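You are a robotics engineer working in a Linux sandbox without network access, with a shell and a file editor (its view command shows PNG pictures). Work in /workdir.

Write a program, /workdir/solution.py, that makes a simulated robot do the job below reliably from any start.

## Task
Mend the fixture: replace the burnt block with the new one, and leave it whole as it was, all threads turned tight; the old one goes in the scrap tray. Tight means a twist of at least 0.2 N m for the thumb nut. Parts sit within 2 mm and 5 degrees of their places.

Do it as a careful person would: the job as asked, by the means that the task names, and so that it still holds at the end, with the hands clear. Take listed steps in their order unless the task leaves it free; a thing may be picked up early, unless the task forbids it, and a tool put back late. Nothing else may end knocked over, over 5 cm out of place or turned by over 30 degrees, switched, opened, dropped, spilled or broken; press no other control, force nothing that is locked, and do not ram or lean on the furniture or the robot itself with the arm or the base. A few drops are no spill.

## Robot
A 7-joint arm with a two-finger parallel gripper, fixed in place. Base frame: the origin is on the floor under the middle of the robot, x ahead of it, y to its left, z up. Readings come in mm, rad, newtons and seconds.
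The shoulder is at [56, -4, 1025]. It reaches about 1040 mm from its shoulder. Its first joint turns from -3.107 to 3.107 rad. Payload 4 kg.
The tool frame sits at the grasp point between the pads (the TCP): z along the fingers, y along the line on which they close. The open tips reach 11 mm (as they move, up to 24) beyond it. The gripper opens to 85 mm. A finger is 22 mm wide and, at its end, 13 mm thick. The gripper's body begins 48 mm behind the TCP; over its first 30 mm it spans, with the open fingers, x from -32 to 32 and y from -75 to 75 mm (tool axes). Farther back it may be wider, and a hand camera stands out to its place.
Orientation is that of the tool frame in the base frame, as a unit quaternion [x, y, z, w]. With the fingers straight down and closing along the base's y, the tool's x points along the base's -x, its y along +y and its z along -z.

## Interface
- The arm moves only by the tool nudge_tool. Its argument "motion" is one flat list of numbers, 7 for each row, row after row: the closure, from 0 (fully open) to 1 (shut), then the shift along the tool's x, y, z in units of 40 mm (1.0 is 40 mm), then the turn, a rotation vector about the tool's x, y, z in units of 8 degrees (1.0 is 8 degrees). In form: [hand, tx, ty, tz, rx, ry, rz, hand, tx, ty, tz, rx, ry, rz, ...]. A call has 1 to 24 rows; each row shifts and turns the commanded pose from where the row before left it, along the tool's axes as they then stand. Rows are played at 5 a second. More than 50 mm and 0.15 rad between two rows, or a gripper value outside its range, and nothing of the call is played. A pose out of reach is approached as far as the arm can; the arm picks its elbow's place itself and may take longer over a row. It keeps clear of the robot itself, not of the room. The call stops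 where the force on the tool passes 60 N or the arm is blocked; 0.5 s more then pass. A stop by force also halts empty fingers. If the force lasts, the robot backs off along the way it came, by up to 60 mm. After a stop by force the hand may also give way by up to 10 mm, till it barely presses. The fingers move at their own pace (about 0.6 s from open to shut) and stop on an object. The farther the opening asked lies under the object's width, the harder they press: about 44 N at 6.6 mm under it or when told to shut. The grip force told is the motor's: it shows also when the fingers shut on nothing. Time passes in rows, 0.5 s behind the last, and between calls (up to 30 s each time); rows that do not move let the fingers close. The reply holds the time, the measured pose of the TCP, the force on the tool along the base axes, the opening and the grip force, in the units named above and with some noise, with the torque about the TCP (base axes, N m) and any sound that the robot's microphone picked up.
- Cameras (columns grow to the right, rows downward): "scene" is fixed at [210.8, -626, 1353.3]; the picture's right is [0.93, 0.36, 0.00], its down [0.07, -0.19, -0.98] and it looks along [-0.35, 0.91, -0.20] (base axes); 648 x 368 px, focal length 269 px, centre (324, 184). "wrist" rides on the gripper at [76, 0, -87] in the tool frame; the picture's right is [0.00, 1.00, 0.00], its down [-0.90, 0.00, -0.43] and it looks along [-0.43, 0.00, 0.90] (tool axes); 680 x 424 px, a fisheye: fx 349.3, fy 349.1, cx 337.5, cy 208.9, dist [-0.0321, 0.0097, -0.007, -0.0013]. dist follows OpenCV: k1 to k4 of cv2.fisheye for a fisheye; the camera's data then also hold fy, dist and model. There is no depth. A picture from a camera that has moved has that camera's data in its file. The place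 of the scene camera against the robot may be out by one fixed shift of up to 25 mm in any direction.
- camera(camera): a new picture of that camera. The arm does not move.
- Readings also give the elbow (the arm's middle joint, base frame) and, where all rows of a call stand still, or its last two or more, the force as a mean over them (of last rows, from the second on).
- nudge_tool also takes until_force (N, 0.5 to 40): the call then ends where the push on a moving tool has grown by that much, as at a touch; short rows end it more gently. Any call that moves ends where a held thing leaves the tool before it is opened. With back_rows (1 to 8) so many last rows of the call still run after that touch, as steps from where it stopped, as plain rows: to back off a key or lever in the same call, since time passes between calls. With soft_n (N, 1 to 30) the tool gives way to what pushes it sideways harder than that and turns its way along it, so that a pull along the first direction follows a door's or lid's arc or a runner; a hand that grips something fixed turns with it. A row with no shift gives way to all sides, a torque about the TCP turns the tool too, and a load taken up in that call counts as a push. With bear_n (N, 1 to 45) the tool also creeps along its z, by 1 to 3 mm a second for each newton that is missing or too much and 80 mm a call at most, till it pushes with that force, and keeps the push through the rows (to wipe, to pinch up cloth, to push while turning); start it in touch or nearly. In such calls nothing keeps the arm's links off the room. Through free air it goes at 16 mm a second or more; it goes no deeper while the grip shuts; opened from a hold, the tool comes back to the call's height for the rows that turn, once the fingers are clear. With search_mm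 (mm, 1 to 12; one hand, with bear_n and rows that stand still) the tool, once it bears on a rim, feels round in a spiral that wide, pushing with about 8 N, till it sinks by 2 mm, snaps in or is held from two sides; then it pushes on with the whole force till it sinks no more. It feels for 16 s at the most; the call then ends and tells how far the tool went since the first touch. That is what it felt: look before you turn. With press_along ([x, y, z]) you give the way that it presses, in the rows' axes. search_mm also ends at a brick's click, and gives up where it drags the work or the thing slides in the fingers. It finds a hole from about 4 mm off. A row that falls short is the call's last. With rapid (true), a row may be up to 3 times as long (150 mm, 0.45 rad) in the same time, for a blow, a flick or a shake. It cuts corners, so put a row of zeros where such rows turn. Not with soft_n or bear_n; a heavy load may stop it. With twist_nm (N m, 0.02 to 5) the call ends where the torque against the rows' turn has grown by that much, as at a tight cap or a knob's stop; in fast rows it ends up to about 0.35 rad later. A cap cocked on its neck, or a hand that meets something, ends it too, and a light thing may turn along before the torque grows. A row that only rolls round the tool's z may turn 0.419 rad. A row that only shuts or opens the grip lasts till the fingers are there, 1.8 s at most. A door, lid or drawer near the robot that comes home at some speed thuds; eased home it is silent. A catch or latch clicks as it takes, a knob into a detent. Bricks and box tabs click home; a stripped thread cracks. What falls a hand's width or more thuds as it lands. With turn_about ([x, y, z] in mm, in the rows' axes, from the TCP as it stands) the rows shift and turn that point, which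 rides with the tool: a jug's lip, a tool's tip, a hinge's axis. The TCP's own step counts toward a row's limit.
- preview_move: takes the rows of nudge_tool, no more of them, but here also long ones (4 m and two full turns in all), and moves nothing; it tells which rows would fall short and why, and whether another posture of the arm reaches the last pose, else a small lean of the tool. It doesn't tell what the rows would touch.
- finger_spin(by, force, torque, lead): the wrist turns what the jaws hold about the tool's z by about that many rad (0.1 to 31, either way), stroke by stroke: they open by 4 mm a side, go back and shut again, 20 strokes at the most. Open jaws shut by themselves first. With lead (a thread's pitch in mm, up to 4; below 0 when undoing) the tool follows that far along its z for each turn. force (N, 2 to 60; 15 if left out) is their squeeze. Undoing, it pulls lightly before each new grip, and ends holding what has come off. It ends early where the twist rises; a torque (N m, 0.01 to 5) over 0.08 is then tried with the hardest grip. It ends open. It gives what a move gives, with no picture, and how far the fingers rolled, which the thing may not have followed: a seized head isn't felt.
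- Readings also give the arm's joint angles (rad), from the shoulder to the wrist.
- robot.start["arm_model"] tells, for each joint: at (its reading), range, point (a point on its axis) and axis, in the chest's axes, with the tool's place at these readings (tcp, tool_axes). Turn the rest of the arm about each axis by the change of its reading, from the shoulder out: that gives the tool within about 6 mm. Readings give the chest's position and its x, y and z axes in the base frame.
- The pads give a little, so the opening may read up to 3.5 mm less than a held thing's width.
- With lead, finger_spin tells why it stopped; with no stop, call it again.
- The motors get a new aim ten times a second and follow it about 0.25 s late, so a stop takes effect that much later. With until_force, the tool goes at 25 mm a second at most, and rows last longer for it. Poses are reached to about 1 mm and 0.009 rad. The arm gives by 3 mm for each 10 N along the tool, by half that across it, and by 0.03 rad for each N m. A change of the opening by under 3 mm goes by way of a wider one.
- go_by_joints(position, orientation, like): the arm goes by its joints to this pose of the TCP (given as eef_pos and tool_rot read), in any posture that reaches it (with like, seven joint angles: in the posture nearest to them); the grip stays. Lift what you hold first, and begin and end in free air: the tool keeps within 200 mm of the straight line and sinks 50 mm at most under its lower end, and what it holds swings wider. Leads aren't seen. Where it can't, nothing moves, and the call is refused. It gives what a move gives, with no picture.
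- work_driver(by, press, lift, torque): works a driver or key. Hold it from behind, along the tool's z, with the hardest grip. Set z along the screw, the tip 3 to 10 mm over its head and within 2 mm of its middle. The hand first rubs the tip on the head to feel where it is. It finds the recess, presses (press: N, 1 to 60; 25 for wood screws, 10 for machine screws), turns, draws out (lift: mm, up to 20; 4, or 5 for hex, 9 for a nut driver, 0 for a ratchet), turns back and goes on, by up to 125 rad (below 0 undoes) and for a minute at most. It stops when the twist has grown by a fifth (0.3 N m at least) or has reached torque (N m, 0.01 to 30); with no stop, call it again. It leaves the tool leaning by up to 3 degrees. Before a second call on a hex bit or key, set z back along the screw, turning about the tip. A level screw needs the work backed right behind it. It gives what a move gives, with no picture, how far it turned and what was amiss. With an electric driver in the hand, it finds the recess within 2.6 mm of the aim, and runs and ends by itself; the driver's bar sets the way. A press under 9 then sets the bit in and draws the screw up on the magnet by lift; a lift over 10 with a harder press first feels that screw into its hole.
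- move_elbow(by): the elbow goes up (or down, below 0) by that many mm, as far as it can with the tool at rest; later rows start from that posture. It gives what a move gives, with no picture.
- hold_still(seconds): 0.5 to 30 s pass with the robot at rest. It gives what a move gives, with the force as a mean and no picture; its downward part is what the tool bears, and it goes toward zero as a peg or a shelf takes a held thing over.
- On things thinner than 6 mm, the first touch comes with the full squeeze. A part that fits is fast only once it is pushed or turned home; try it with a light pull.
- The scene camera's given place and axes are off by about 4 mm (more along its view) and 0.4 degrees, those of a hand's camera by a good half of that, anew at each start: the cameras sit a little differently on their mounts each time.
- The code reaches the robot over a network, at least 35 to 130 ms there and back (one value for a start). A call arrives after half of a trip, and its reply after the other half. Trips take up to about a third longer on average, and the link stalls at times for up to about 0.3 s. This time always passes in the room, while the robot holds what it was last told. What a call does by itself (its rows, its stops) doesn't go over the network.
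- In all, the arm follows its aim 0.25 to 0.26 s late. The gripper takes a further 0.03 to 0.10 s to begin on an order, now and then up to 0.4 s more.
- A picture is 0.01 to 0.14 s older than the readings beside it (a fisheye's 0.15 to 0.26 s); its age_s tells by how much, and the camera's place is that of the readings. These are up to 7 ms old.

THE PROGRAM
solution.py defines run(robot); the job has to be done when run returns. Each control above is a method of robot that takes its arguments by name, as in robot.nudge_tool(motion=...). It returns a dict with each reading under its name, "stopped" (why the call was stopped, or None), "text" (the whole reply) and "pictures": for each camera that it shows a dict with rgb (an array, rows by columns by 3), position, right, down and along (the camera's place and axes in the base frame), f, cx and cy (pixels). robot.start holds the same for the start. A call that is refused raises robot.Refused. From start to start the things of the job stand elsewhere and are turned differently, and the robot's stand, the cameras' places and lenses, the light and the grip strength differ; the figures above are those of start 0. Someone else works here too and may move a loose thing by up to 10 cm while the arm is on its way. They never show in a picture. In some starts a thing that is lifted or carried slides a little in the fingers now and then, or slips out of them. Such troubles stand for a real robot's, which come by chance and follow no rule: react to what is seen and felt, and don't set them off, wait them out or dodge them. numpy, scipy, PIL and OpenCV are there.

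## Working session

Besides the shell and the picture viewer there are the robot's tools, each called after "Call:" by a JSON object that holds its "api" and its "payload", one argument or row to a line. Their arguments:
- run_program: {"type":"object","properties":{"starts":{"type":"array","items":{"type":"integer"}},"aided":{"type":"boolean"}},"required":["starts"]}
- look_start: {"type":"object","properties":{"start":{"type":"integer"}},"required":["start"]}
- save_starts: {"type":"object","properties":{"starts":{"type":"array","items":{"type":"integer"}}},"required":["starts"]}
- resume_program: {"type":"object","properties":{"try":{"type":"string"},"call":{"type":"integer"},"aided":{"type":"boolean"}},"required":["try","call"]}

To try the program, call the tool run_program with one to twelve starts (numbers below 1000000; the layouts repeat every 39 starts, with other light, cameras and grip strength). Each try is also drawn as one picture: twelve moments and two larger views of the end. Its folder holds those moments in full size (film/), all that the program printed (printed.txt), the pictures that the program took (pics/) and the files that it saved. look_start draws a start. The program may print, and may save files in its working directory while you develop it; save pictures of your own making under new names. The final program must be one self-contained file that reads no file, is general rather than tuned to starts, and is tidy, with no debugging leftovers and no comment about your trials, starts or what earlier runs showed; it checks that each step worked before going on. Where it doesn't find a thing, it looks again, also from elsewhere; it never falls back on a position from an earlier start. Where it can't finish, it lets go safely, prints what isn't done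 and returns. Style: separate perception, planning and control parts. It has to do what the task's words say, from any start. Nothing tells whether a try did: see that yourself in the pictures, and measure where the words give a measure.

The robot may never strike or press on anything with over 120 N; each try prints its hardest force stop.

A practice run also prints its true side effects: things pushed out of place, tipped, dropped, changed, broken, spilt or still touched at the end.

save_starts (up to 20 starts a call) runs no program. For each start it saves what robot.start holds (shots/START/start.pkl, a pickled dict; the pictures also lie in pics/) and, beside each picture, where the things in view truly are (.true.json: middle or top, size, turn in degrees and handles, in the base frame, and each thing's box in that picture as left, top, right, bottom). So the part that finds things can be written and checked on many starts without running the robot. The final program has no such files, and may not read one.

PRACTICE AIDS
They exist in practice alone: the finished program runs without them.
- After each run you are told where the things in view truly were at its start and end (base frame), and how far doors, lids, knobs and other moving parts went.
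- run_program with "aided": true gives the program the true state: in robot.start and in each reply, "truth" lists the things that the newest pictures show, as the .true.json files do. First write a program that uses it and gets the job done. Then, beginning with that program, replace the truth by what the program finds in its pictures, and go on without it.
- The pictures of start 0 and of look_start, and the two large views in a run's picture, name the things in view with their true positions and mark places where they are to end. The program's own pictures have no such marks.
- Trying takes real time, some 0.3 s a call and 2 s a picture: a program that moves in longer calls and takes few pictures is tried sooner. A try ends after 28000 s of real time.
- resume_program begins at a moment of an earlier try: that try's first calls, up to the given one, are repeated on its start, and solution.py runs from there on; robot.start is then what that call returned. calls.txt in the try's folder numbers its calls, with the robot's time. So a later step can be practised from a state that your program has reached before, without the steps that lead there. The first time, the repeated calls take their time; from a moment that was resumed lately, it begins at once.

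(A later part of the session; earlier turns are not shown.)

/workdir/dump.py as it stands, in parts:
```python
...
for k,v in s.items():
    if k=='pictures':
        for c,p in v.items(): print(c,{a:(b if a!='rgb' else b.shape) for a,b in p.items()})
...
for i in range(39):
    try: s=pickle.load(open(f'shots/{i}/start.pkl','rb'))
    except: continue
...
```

```bash
cd /workdir; cat > mont.py <<'E'
import pickle, numpy as np, cv2, sys
def sheet(ims, cols, path):
    h,w=ims[0].shape[:2]
    rows=(len(ims)+cols-1)//cols
    out=np.zeros((rows*h,cols*w,3),np.uint8)
    for i,im in enumerate(ims): out[i//cols*h:(i//cols+1)*h, i%cols*w:(i%cols+1)*w]=im
    cv2.imwrite(path,out[...,::-1])
if __name__=='__main__':
    for cam in ('wrist','scene'):
        ims=[]
        for i in [1,2,5,9,12,16,18,19,21,32,35,37]:
            s=pickle.load(open(f'shots/{i}/start.pkl','rb'))
            im=s['pictures'][cam]['rgb'].copy()
            cv2.putText(im,str(i),(5,25),0,0.8,(255,255,0),2)
            ims.append(im)
        sheet(ims,3,f'pics/m_{cam}.png')
E
python3 mont.py
```

```text
(no output)
```

View /workdir/pics/m_wrist.png

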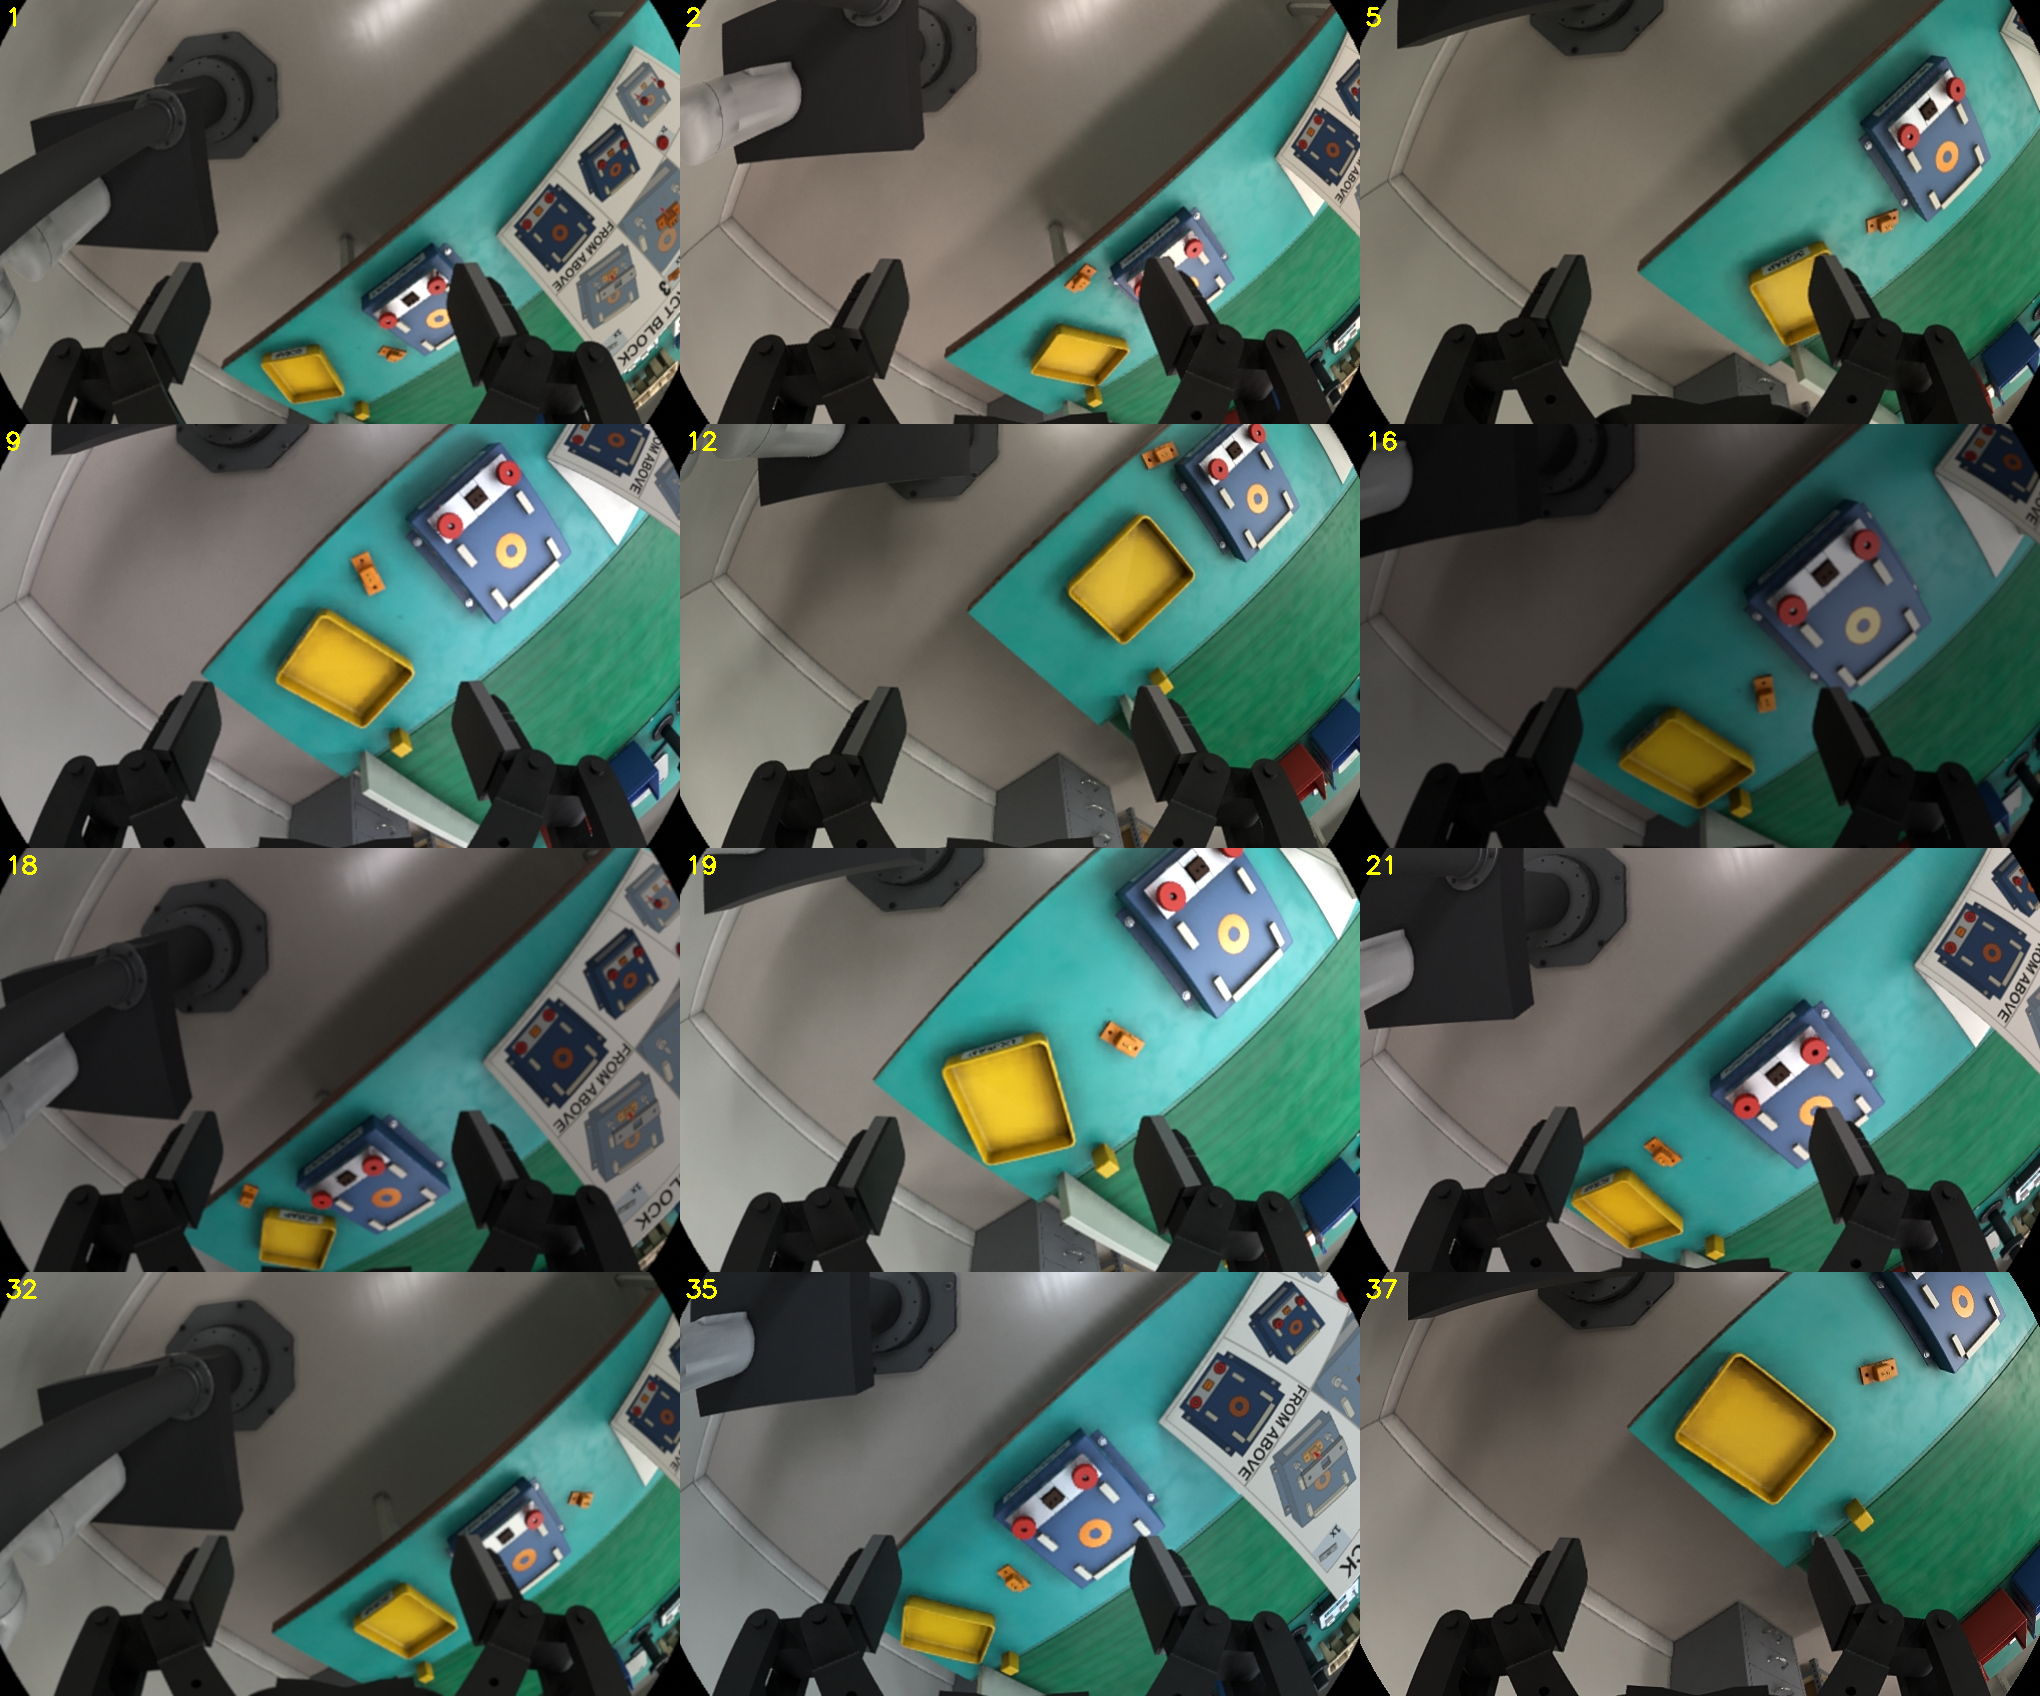

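View /workdir/pics/m_scene.png

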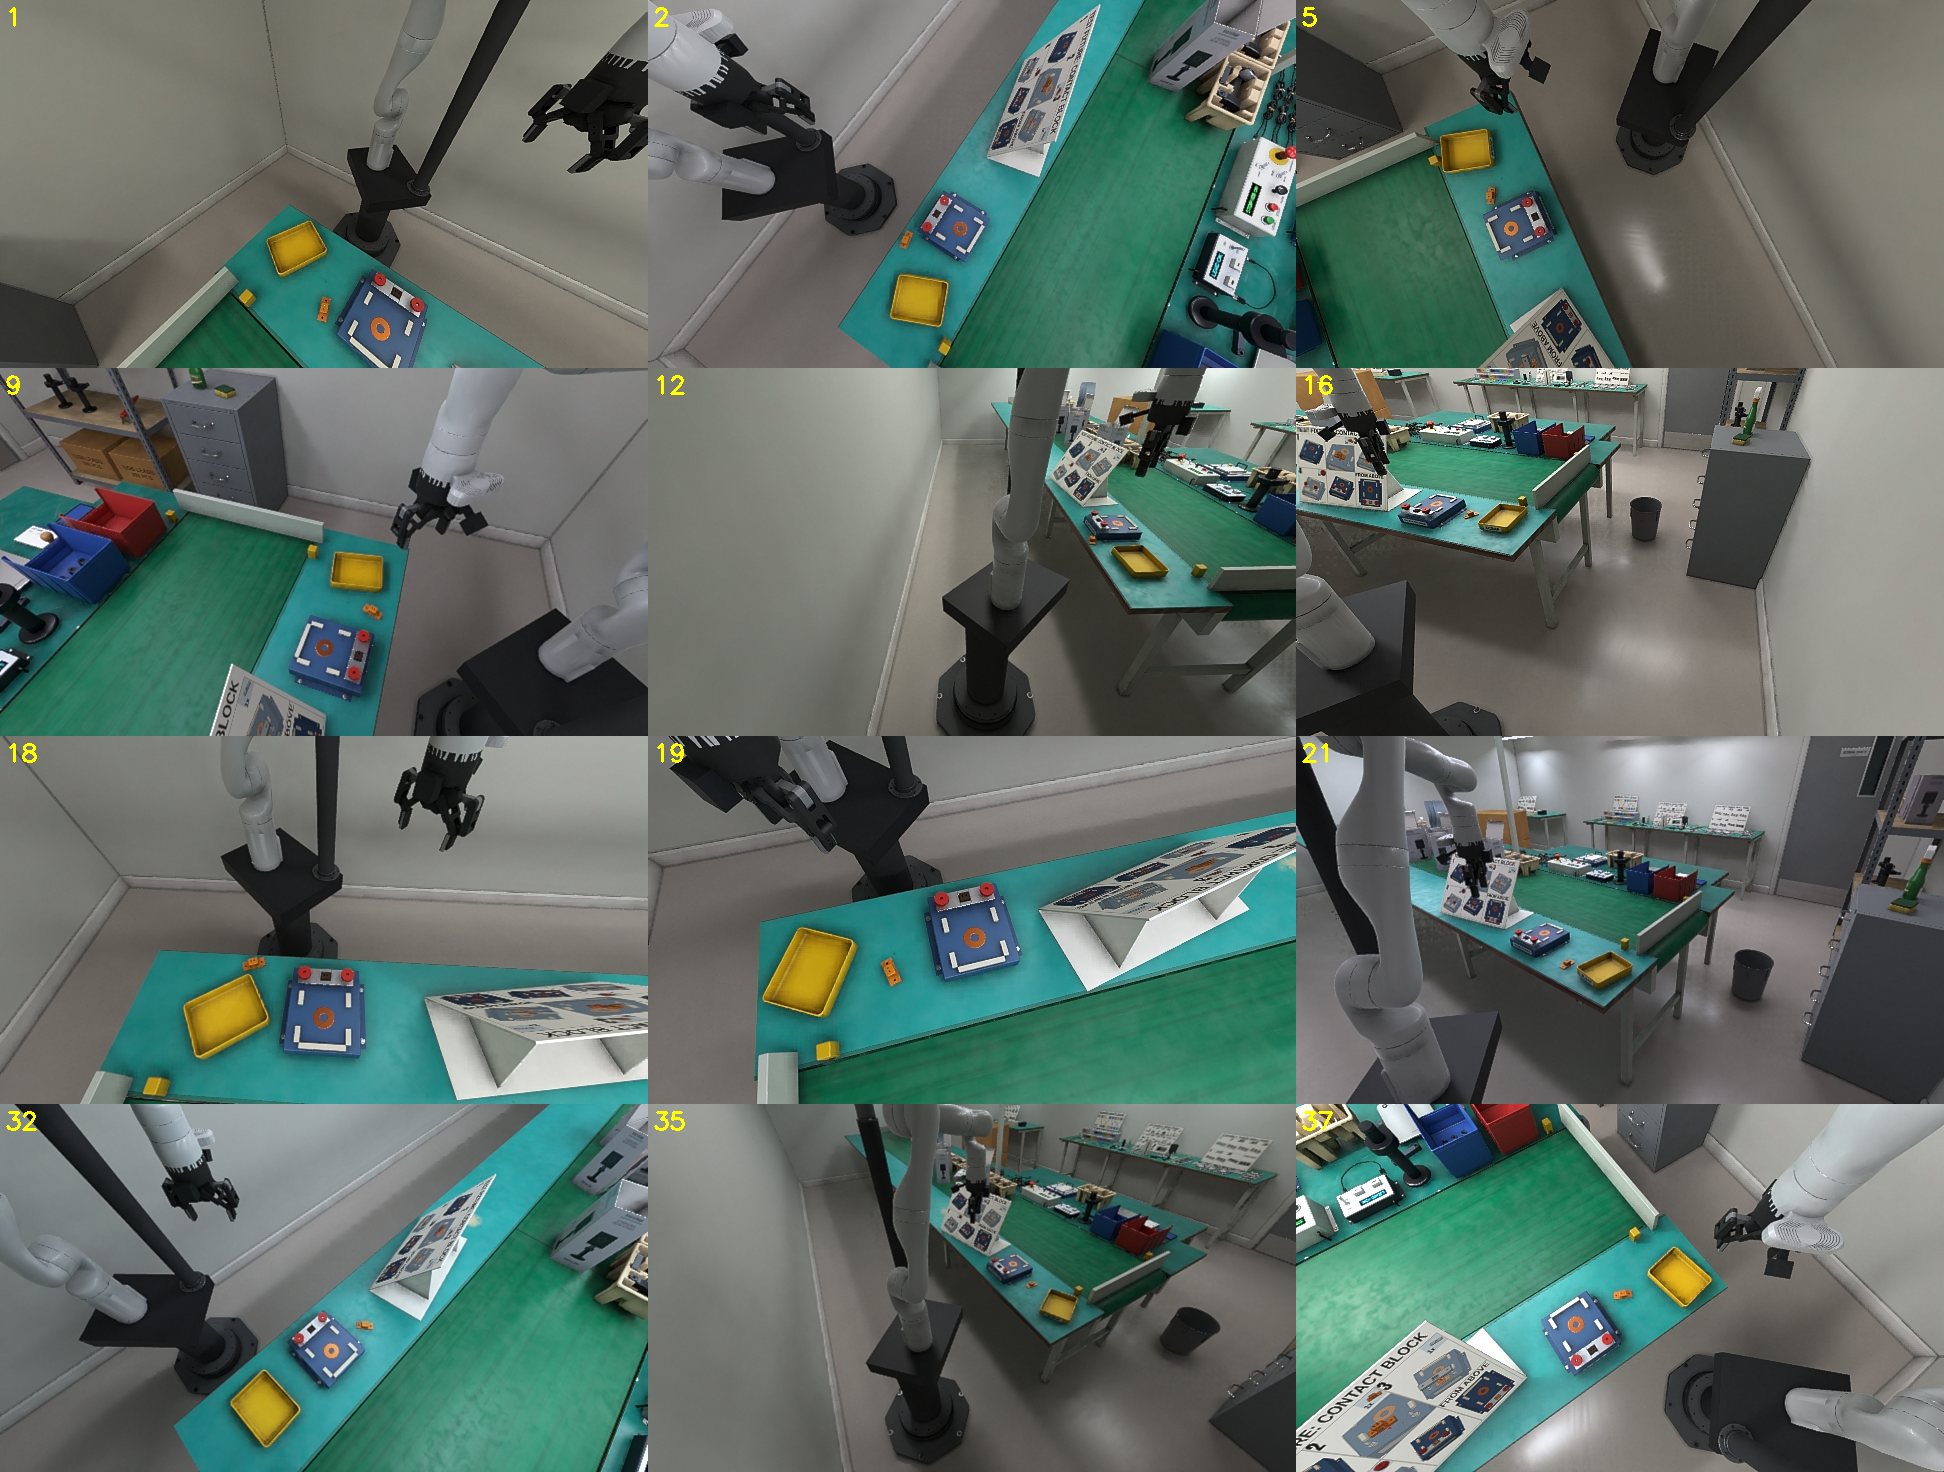

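```bash
cd /workdir; mkdir -p dev; cat > dev/base.py <<'E'
import numpy as np, cv2, pickle
from scipy.spatial.transform import Rotation as Rot
def down(yaw):
    """tool z down, tool y (closing line) at heading yaw (deg)"""
    a=np.radians(yaw); y=np.array([np.cos(a),np.sin(a),0]); z=np.array([0,0,-1.]); return np.column_stack([np.cross(y,z),y,z])
class Arm:
    def __init__(s,robot):
        s.r=robot; s.last=robot.start; s.grip=0.0; s.n=0; s.log=[]
    @property
    def p(s): return np.array(s.last['eef_pos'],float)
    @property
    def R(s): return Rot.from_quat(s.last['tool_rot']).as_matrix()
    def rows(s,p0,R0,p1,R1,step=45.,turn=0.13,grip=None,n=None):
        g=s.grip if grip is None else grip
        rv=Rot.from_matrix(R0.T@R1).as_rotvec(); d=p1-p0
        if n is None: n=max(1,int(np.ceil(np.linalg.norm(d)/step)),int(np.ceil(np.linalg.norm(rv)/turn)))
        out=[];R=R0
        for i in range(n):
            out.append([g,*(R.T@d/n/40),*(rv/n/np.radians(8))]); R=R@Rot.from_rotvec(rv/n).as_matrix()
        return out
    def play(s,rows,**k):
        for i in range(0,len(rows),24):
            s.last=s.r.nudge_tool(motion=[float(x) for r in rows[i:i+24] for x in r],**k)
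            if s.last['stopped']: print('STOP',s.last['stopped']); break
        return s.last
    def go(s,p,R=None,step=45.,turn=0.13,**k):
        R=s.R if R is None else R; p=np.array(p,float)
        s.play(s.rows(s.p,s.R,p,R,step,turn),**k)
        print('go',p.round(1),'err',(s.p-p).round(2),np.degrees(Rot.from_matrix(s.R@R.T).as_rotvec()).round(2),'F',s.last['wrist_force'],'q',s.last['joint angles'],'t',s.last['t'])
        return s.last
    def hand(s,g,n=1):
        s.grip=g; s.play([[g,0,0,0,0,0,0]]*n); print('hand',g,s.last['finger_gap'],s.last['grip_force'],s.last['wrist_force']); return s.last
    def look(s,name=None,cam='wrist'):
        r=s.r.camera(camera=cam); pic=r['pictures'][cam]
        s.n+=1
        pickle.dump({k:v for k,v in r.items()},open(f'v{s.n:02d}_{name}.pkl','wb'))
        return pic
def truth(rep,name):
    return [t for t in rep['truth'] if t['name']==name and 'centre' in t]
E
cat > dev/p1.py <<'E'
def run(robot):
    a=Arm(robot)
    print(robot.start['truth'])
    c=np.array(truth(robot.start,'clamp plate')[0]['centre'])
    u=np.array([1,-1,0])/2**.5; v=np.array([1,1,0])/2**.5; z=np.array([0,0,1.])
    R=down(135)
    a.go(c+z*250,R); print(a.last['text']); print(a.last.keys(), a.last['pictures'].keys())
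    r=robot.camera(camera='wrist'); print(r['text']); print(r.keys())
    a.look('top')
    a.go(c+z*120,R); a.look('top')
    a.go(c+z*60,R); a.look('top')
    a.go(c+z*60+v*40,R); a.look('top')
    a.go(c+z*60+u*46,R); a.look('top')
    nb=truth(robot.start,'new block')[0]; b=np.array(nb['centre'])
    a.go(b+z*140,R); a.go(b+z*50,R); a.look('block')
    a.go(c+z*250,R)
    L=np.array(truth(robot.start,'leaflet')[0]['centre'])
    Rt=R@Rot.from_euler('y',-35,degrees=True).as_matrix()
    print(Rt)
    a.go(c+z*250-v*100,Rt)
    a.go(L-v*230+z*130+u*60,Rt); a.look('leaf')
    a.go(L-v*200+z*100+u*110,Rt); a.look('leaf')
    a.go(L-v*200+z*100-u*20,Rt); a.look('leaf')
    a.go(L-v*200+z*100-u*120,Rt); a.look('leaf')
E
cat dev/base.py dev/p1.py > solution.py
```

```text
(no output)
```

Call:
{"api": "run_program", "payload": {
  "starts": [35],
  "aided": true
}}

```text
start 35: the program ran to its end; ended at 21 s after 24 calls; force stops 0; side effects: none; picture: runs/003_start35/film.png
truly, at the start (base frame, mm): new block middle [439.0, 417.0, 763.0], turned -139.0 degrees; clamp plate middle [278.0, 462.0, 795.0], turned -45.0 degrees; thumb nut middle [245.0, 494.0, 807.0], turned -45.0 degrees; thumb nut middle [310.0, 429.0, 807.0], turned -45.0 degrees; burnt block middle [278.0, 462.0, 798.0], turned -45.0 degrees; scrap tray top [559.0, 300.0, 754.0], turned -16.0 degrees; leaflet middle [70.0, 788.0, 883.0], turned -32.0 degrees
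truly, at the end (base frame, mm): new block middle [439.0, 417.0, 763.0], turned -139.0 degrees; clamp plate middle [278.0, 462.0, 795.0], turned -45.0 degrees; thumb nut middle [245.0, 494.0, 807.0], turned -45.0 degrees; thumb nut middle [310.0, 429.0, 807.0], turned -45.0 degrees; burnt block middle [278.0, 462.0, 798.0], turned -45.0 degrees; scrap tray top [559.0, 300.0, 754.0], turned -16.0 degrees; leaflet middle [70.0, 788.0, 883.0], turned -32.0 degrees
001, 0.0]
wrist_force: [0.0, 0.3, 0.6]
moment: [-0.02, 0.04, 0.0]
finger_gap: 85.3
grip_force: 0.1
joint angles: [1.051, 0.497, -0.131, 1.204, 0.061, 1.442, 2.754]
elbow: [165.5, 171.8, 1394.2]
joints allow a turn about the tool's z of: [6.283, -0.349]
chest position: [-0.1, -0.1, 1024.8]
chest axes: [[1.0, 0.0, 0.0], [0.0, 1.0, 0.0], [0.0, 0.0, 1.0]]
dict_keys(['stopped', 'text', 't', 'eef_pos', 'tool_rot', 'wrist_force', 'moment', 'finger_gap', 'grip_force', 'joint angles', 'elbow', "joints allow a turn about the tool's z of", 'chest position', 'chest axes', 'truth', 'pictures']) dict_keys([])
taken
dict_keys(['stopped', 'text', 'taken', 'truth', 'pictures'])
go [278. 462. 915.] err [-0.5 -0.7 -0.8] [0.06 0.15 0.03] F [-0.5, -0.6, 0.0] q [1.052, 0.597, -0.122, 1.477, 0.077, 1.073, 2.738] t 3.7
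go [278. 462. 855.] err [0.2 0.2 1.2] [-0.32 -0.13 -0.08] F [-0.1, -0.3, 0.1] q [1.072, 0.674, -0.094, 1.543, 0.077, 0.932, 2.735] t 4.7
go [306.3 490.3 855. ] err [-1.68 -0.08 -1.3 ] [ 0.02  0.26 -0.08] F [-0.2, 0.7, -0.4] q [1.045, 0.749, -0.101, 1.401, 0.079, 0.997, 2.763] t 5.5
go [310.5 429.5 855. ] err [ 0.97 -0.37  0.8 ] [ 0.33 -0.49 -0.08] F [0.4, 0.0, -0.1] q [0.979, 0.641, -0.096, 1.613, 0.08, 0.881, 2.819] t 6.5
go [439. 417. 903.] err [ 1.8  1.4 -1.1] [0.17 0.19 0.03] F [-0.2, 0.1, 0.0] q [0.681, 0.747, -0.284, 1.258, 0.206, 1.164, 2.955] t 7.9
go [439. 417. 813.] err [-0.1 -1.3  0.7] [-0.34  0.23  0.03] F [-0.8, 0.1, -0.3] q [0.663, 0.86, -0.314, 1.361, 0.29, 0.972, 2.889] t 9.0
go [ 278.  462. 1045.] err [ 0.1 -0.2 -2.8] [-0.02 -0.26  0.39] F [0.3, -0.3, 0.5] q [0.887, 0.531, -0.433, 1.208, 0.22, 1.447, 2.639] t 11.8
[[-0.57922797 -0.70710678  0.40557979]
 [-0.57922797  0.70710678  0.40557979]
 [-0.57357644  0.         -0.81915204]]
go [ 207.3  391.3 1045. ] err [-1.39  0.31  0.8 ] [ 0.1  -0.19 -0.5 ] F [0.0, 0.0, 1.2] q [1.002, -0.014, -0.482, 2.068, 0.614, 0.693, 2.032] t 13.4
go [ -50.2  582.9 1013. ] err [-1.09 -2.14  1.  ] [-0.38  0.05  0.27] F [-0.5, 0.1, -0.2] q [1.717, 0.625, -0.576, 1.374, 0.979, 1.281, 1.417] t 15.6
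go [  6.4 568.8 983. ] err [-0.06  0.5  -0.5 ] [ 0.34  0.11 -0.  ] F [0.8, 0.2, 0.3] q [1.599, 0.578, -0.56, 1.569, 1.021, 1.115, 1.365] t 17.3
go [-85.6 660.7 983. ] err [0.46 0.18 1.6 ] [ 0.12 -0.21 -0.12] F [-0.8, 1.2, 0.8] q [1.812, 0.846, -0.529, 1.044, 1.028, 1.34, 1.503] t 19.3
go [-156.3  731.4  983. ] err [-0.93 -0.53 -1.6 ] [-0.14  0.03 -0.02] F [-0.1, 0.6, 0.2] q [2.03, 1.18, -0.478, 0.274, 1.038, 1.578, 1.819] t 20.9
```

```bash
cd /workdir; ls -R runs/003_start35; cat runs/003_start35/calls.txt | head -8 | cut -c1-300; head -c 2500 runs/003_start35/printed.txt; cat > sh.py <<'E'
import sys, glob, cv2, numpy as np
# usage: sh.py out cols scale files...
out,cols,sc=sys.argv[1],int(sys.argv[2]),float(sys.argv[3])
ims=[]
for f in sys.argv[4:]:
    im=cv2.imread(f); im=cv2.resize(im,None,fx=sc,fy=sc,interpolation=cv2.INTER_CUBIC if sc>1 else cv2.INTER_AREA)
    cv2.putText(im,f.split('/')[-1],(5,20),0,0.6,(0,255,255),1); ims.append(im)
h=max(i.shape[0] for i in ims); w=max(i.shape[1] for i in ims)
o=np.zeros(((len(ims)+cols-1)//cols*h,cols*w,3),np.uint8)
for i,im in enumerate(ims): o[i//cols*h:i//cols*h+im.shape[0], i%cols*w:i%cols*w+im.shape[1]]=im
cv2.imwrite(out,o)
E
```

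```text
runs/003_start35:
calls.txt
film
film.png
pics
printed.txt
solution.py
v01_top.pkl
v02_top.pkl
v03_top.pkl
v04_top.pkl
v05_top.pkl
v06_block.pkl
v07_leaf.pkl
v08_leaf.pkl
v09_leaf.pkl
v10_leaf.pkl

runs/003_start35/film:
00_0s.png
01_0s.png
02_6s.png
03_6s.png
04_6s.png
05_12s.png
06_12s.png
07_17s.png
08_17s.png
09_17s.png
10_21s.png
11_21s.png

runs/003_start35/pics:
000_scene.json
000_scene.png
000_wrist.json
000_wrist.png
002_wrist.json
002_wrist.png
003_wrist.json
003_wrist.png
005_wrist.json
005_wrist.png
007_wrist.json
007_wrist.png
010_wrist.json
010_wrist.png
012_wrist.json
012_wrist.png
015_wrist.json
015_wrist.png
020_wrist.json
020_wrist.png
023_wrist.json
023_wrist.png
025_wrist.json
025_wrist.png
027_wrist.json
027_wrist.png
1 2.4 s nudge_tool
2 2.4 s camera
3 2.5 s camera
4 3.7 s nudge_tool
5 3.7 s camera
6 4.7 s nudge_tool
7 4.7 s camera
8 5.5 s nudge_tool
[{'name': 'new block', 'centre': [439.0, 417.0, 763.0], 'size': [52.0, 22.0, 26.0], 'yaw': -139.0, 'tilt': 0, 'foot_top_z': [750.0, 776.0]}, {'name': 'clamp plate', 'centre': [278.0, 462.0, 795.0], 'size': [120.0, 36.0, 8.0], 'yaw': -45.0, 'tilt': 0, 'foot_top_z': [791.0, 799.0]}, {'name': 'thumb nut', 'centre': [245.0, 494.0, 807.0], 'size': [27.0, 27.0, 17.0], 'yaw': -45.0, 'tilt': 0, 'foot_top_z': [799.0, 816.0]}, {'name': 'thumb nut', 'centre': [310.0, 429.0, 807.0], 'size': [27.0, 27.0, 17.0], 'yaw': -45.0, 'tilt': 0, 'foot_top_z': [799.0, 816.0]}, {'name': 'burnt block', 'centre': [278.0, 462.0, 798.0], 'size': [52.0, 22.0, 26.0], 'yaw': -45.0, 'tilt': 0, 'foot_top_z': [785.0, 811.0]}, {'name': 'scrap tray', 'top': [559.0, 300.0, 754.0], 'size': [114.0, 144.0], 'yaw': -16.0}, {'name': 'leaflet', 'centre': [70.0, 788.0, 883.0], 'size': [420.0, 193.0, 265.0], 'yaw': -32.0, 'tilt': 0, 'foot_top_z':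 [750.0, 1015.0]}]
go [ 278.  462. 1045.] err [0.4 0.  0.7] [0.11 0.04 0.03] F [0.0, 0.3, 0.6] q [1.051, 0.497, -0.131, 1.204, 0.061, 1.442, 2.754] t 2.4
t: 2.4
eef_pos: [278.4, 462.0, 1045.7]
tool_rot: [-0.383, 0.924, 0.001, 0.0]
wrist_force: [0.0, 0.3, 0.6]
moment: [-0.02, 0.04, 0.0]
finger_gap: 85.3
grip_force: 0.1
joint angles: [1.051, 0.497, -0.131, 1.204, 0.061, 1.442, 2.754]
elbow: [165.5, 171.8, 1394.2]
joints allow a turn about the tool's z of: [6.283, -0.349]
chest position: [-0.1, -0.1, 1024.8]
chest axes: [[1.0, 0.0, 0.0], [0.0, 1.0, 0.0], [0.0, 0.0, 1.0]]
dict_keys(['stopped', 'text', 't', 'eef_pos', 'tool_rot', 'wrist_force', 'moment', 'finger_gap', 'grip_force', 'joint angles', 'elbow', "joints allow a turn about the tool's z of", 'chest position', 'chest axes', 'truth', 'pictures']) dict_keys([])
taken
dict_keys(['stopped', 'text', 'taken', 'truth', 'pictures'])
go [278. 462. 915.] err [-0.5 -0.7 -0.8] [0.06 0.15 0.03] F [-0.5, -0.6, 0.0] q [1.052, 0.597, -0.122, 1.477, 0.077, 1.073, 2.738] t 3.7
go [278. 462. 855.] err [0.2 0.2 1.2] [-0.32 -0.13 -0.08] F [-0.1, -0.3, 0.1] q [1.072, 0.674, -0.094, 1.543, 0.077, 0.932, 2.735] t 4.7
go [306.3 490.3 855. ] err [-1.68 -0.08 -1.3 ] [ 0.02  0.26 -0.08] F [-0.2, 0.7, -0.4] q [1.045, 0.749, -0.101, 1.401, 0.079, 0.997, 2.763] t 5.5
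go [310.5 429.5 855. ] err [ 0.97 -0.37  0.8 ] [ 0.33 -0.49 -0.08] F [0.4, 0.0, -0.1] q [0.979, 0.641, -0.096, 1.613, 0.08, 0.881, 2.819] t 6.5
go [439. 417. 903.] err [ 1.8  1.4 -1.1] [0.17 0.19 0.03] F [-0.2, 0.1, 0.0] q [0.681, 0.747, -0.284, 1.258, 0.206, 1.164, 2.955] t
```

```bash
cd /workdir; P=runs/003_start35/pics; python3 sh.py pics/a.png 2 1.4 $P/020_wrist.png $P/023_wrist.png $P/025_wrist.png $P/027_wrist.png;  python3 sh.py pics/b.png 2 1.4 $P/003_wrist.png $P/005_wrist.png $P/007_wrist.png $P/010_wrist.png $P/012_wrist.png $P/015_wrist.png
```

```text
(no output)
```

View /workdir/pics/a.png

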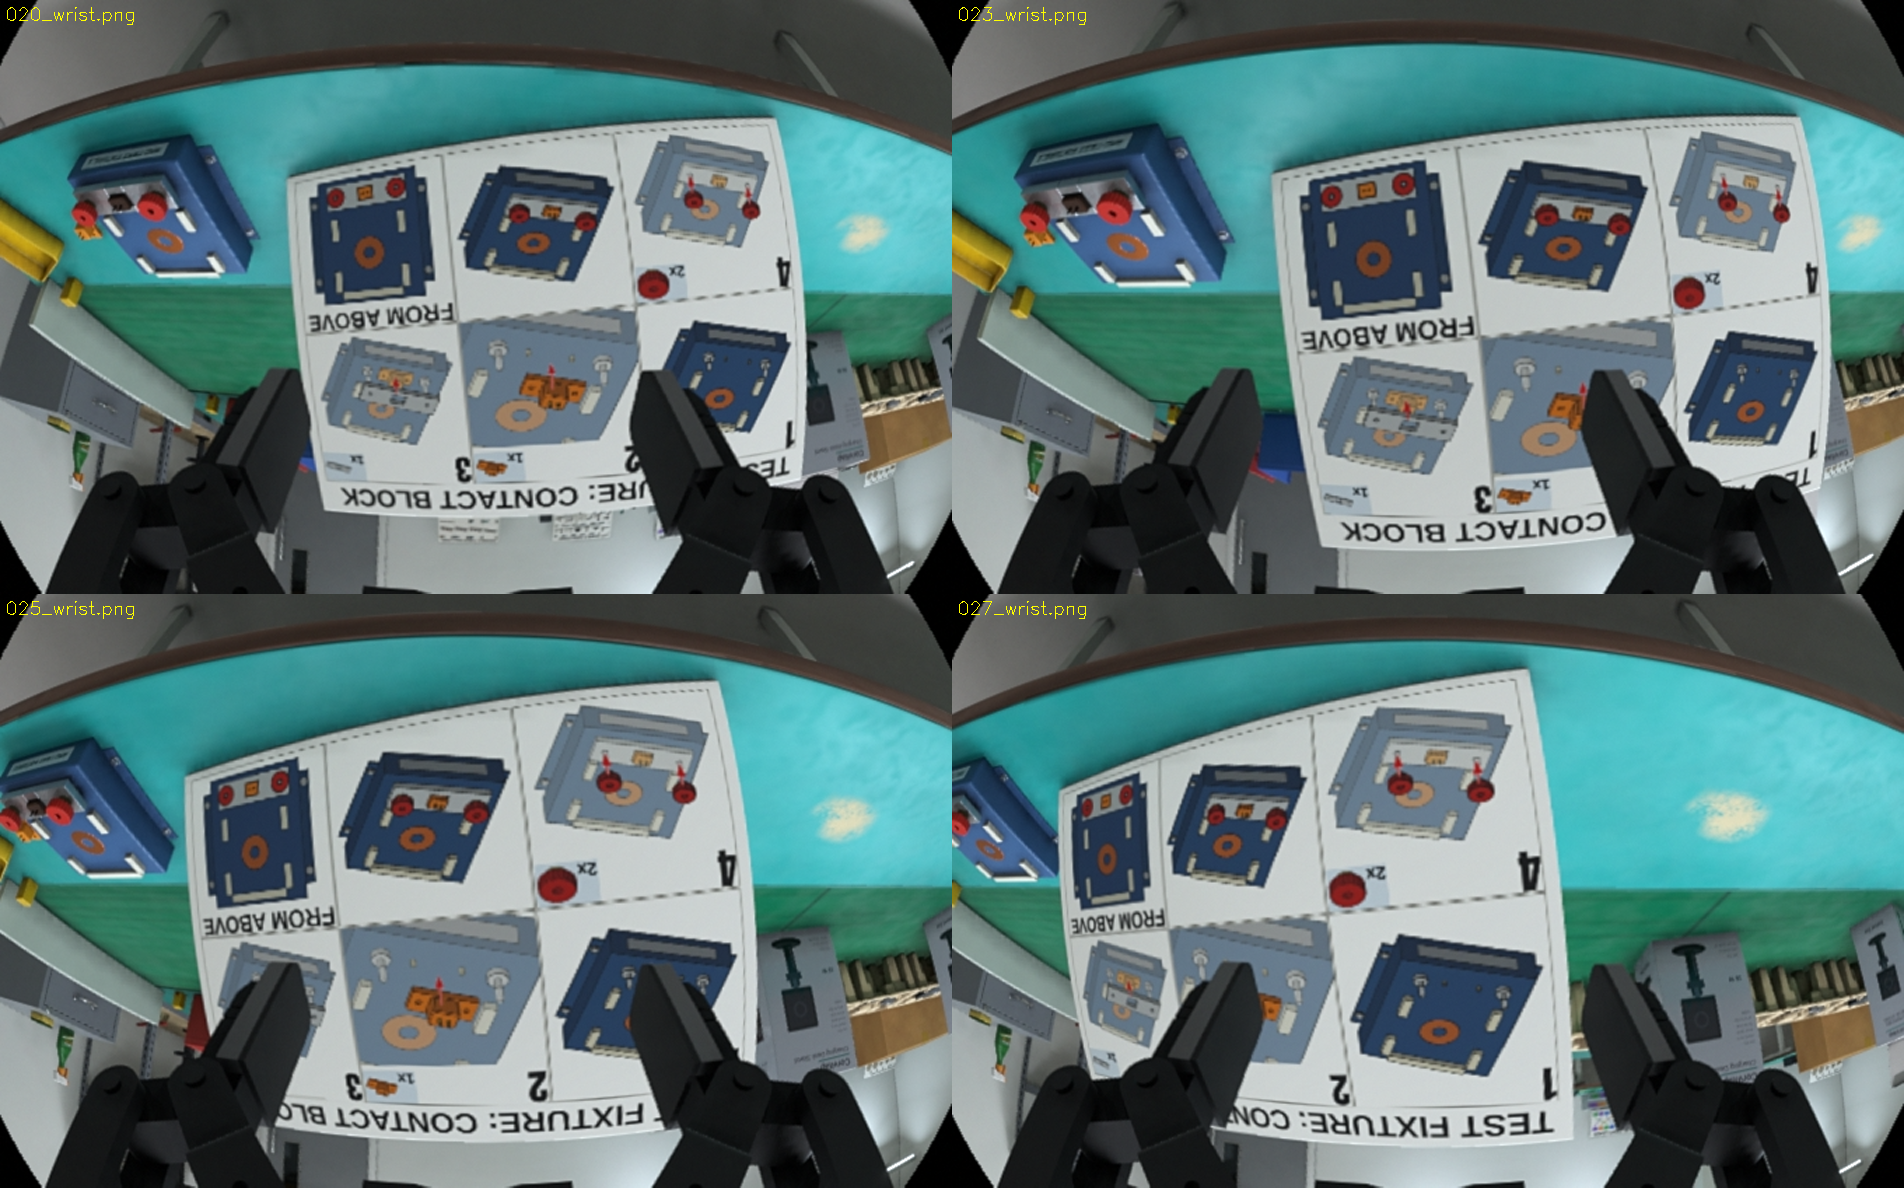

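View /workdir/pics/b.png

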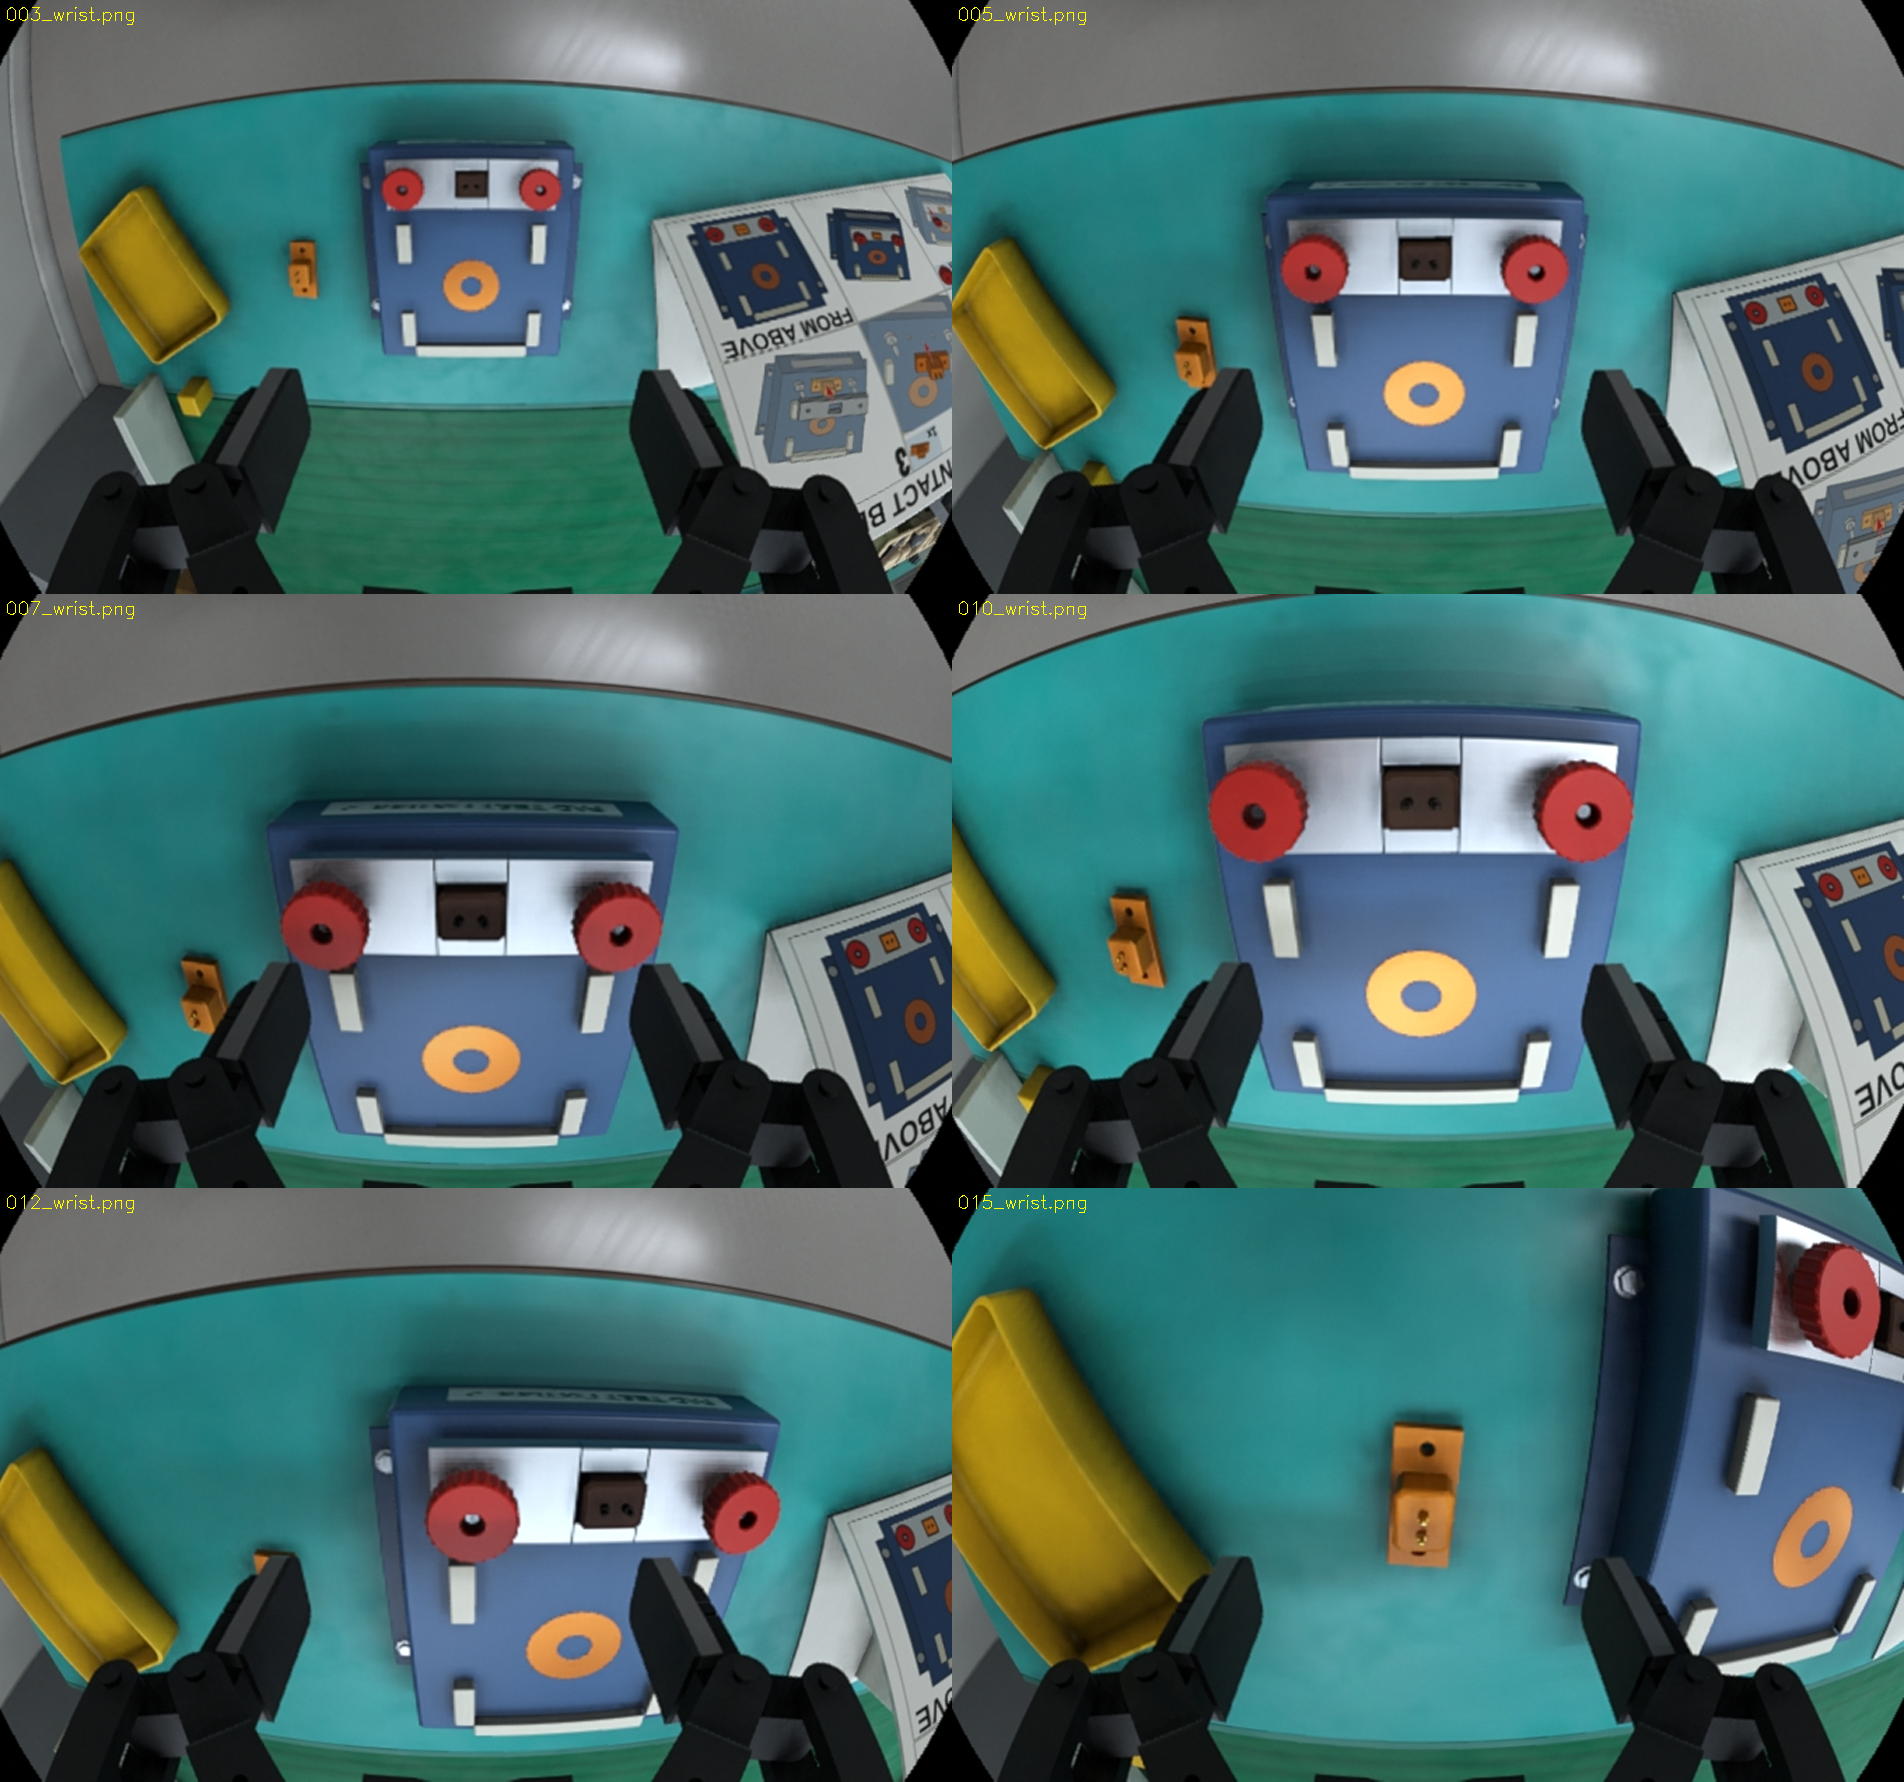

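```bash
cd /workdir; cat > dev/p2.py <<'E'
def run(robot):
    a=Arm(robot)
    c=np.array(truth(robot.start,'clamp plate')[0]['centre'])
    u=np.array([1,-1,0])/2**.5; v=np.array([1,1,0])/2**.5; z=np.array([0,0,1.])
    R=down(135)
    a.go(c+z*250,R)
    a.go(c+z*60,R)
    def rep(tag):
        l=a.last; print(tag,l['t'],l['eef_pos'],l['tool_rot'],l['wrist_force'],l['moment'],l['joint angles'])
    for i in range(3):
        a.play([[0,0,0,0,0,0,0]]); rep('zero')
    a.last=robot.hold_still(seconds=1); rep('hold')
    for i in range(6):
        a.play([[0,0,0,0.3/40,0,0,0]]); rep('z+.3')
    for i in range(6):
        a.play([[0,0,0,-0.3/40,0,0,0]]); rep('z-.3')
    for i in range(4):
        a.play([[0,0.3/40,0,0,0,0,0]]); rep('x+.3')
    for i in range(4):
        a.play([[0,-0.3/40,0,0,0,0,0]]); rep('x-.3')
    for i in range(4):
        a.play([[0,0,0,-20/40,0,0,0]]); rep('up20')
        a.play([[0,0,0,0,0,0,0]]); rep('zero')
        a.play([[0,0,0,20/40,0,0,0]]); rep('dn20')
        a.play([[0,0,0,0,0,0,0]]); rep('zero')
    for i in range(3):
        a.play([[0,0,20/40,0,0,0,0]]); rep('y20')
        a.play([[0,0,-20/40,0,0,0,0]]); rep('y-20')
    for g in (0.2,0.4,0.5,0.6,0.7,0.8,0.9,1.0,0.6,0):
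        a.hand(g); a.look('g%d'%(g*10))
    print(robot.preview_move(motion=[0,0,0,0,0,0,-90/8])['text'])
    print(robot.preview_move(motion=[0,0,0,0,0,0,90/8]))
    for yaw in (135,180,225,270,315):
        a.go(c+z*60,down(yaw),turn=0.14); print(a.last["joints allow a turn about the tool's z of"] if "joints allow a turn about the tool's z of" in a.last else None); a.last=robot.hold_still(seconds=0.5); a.look('cal')
E
cat dev/base.py dev/p2.py > solution.py
```

```text
(no output)
```

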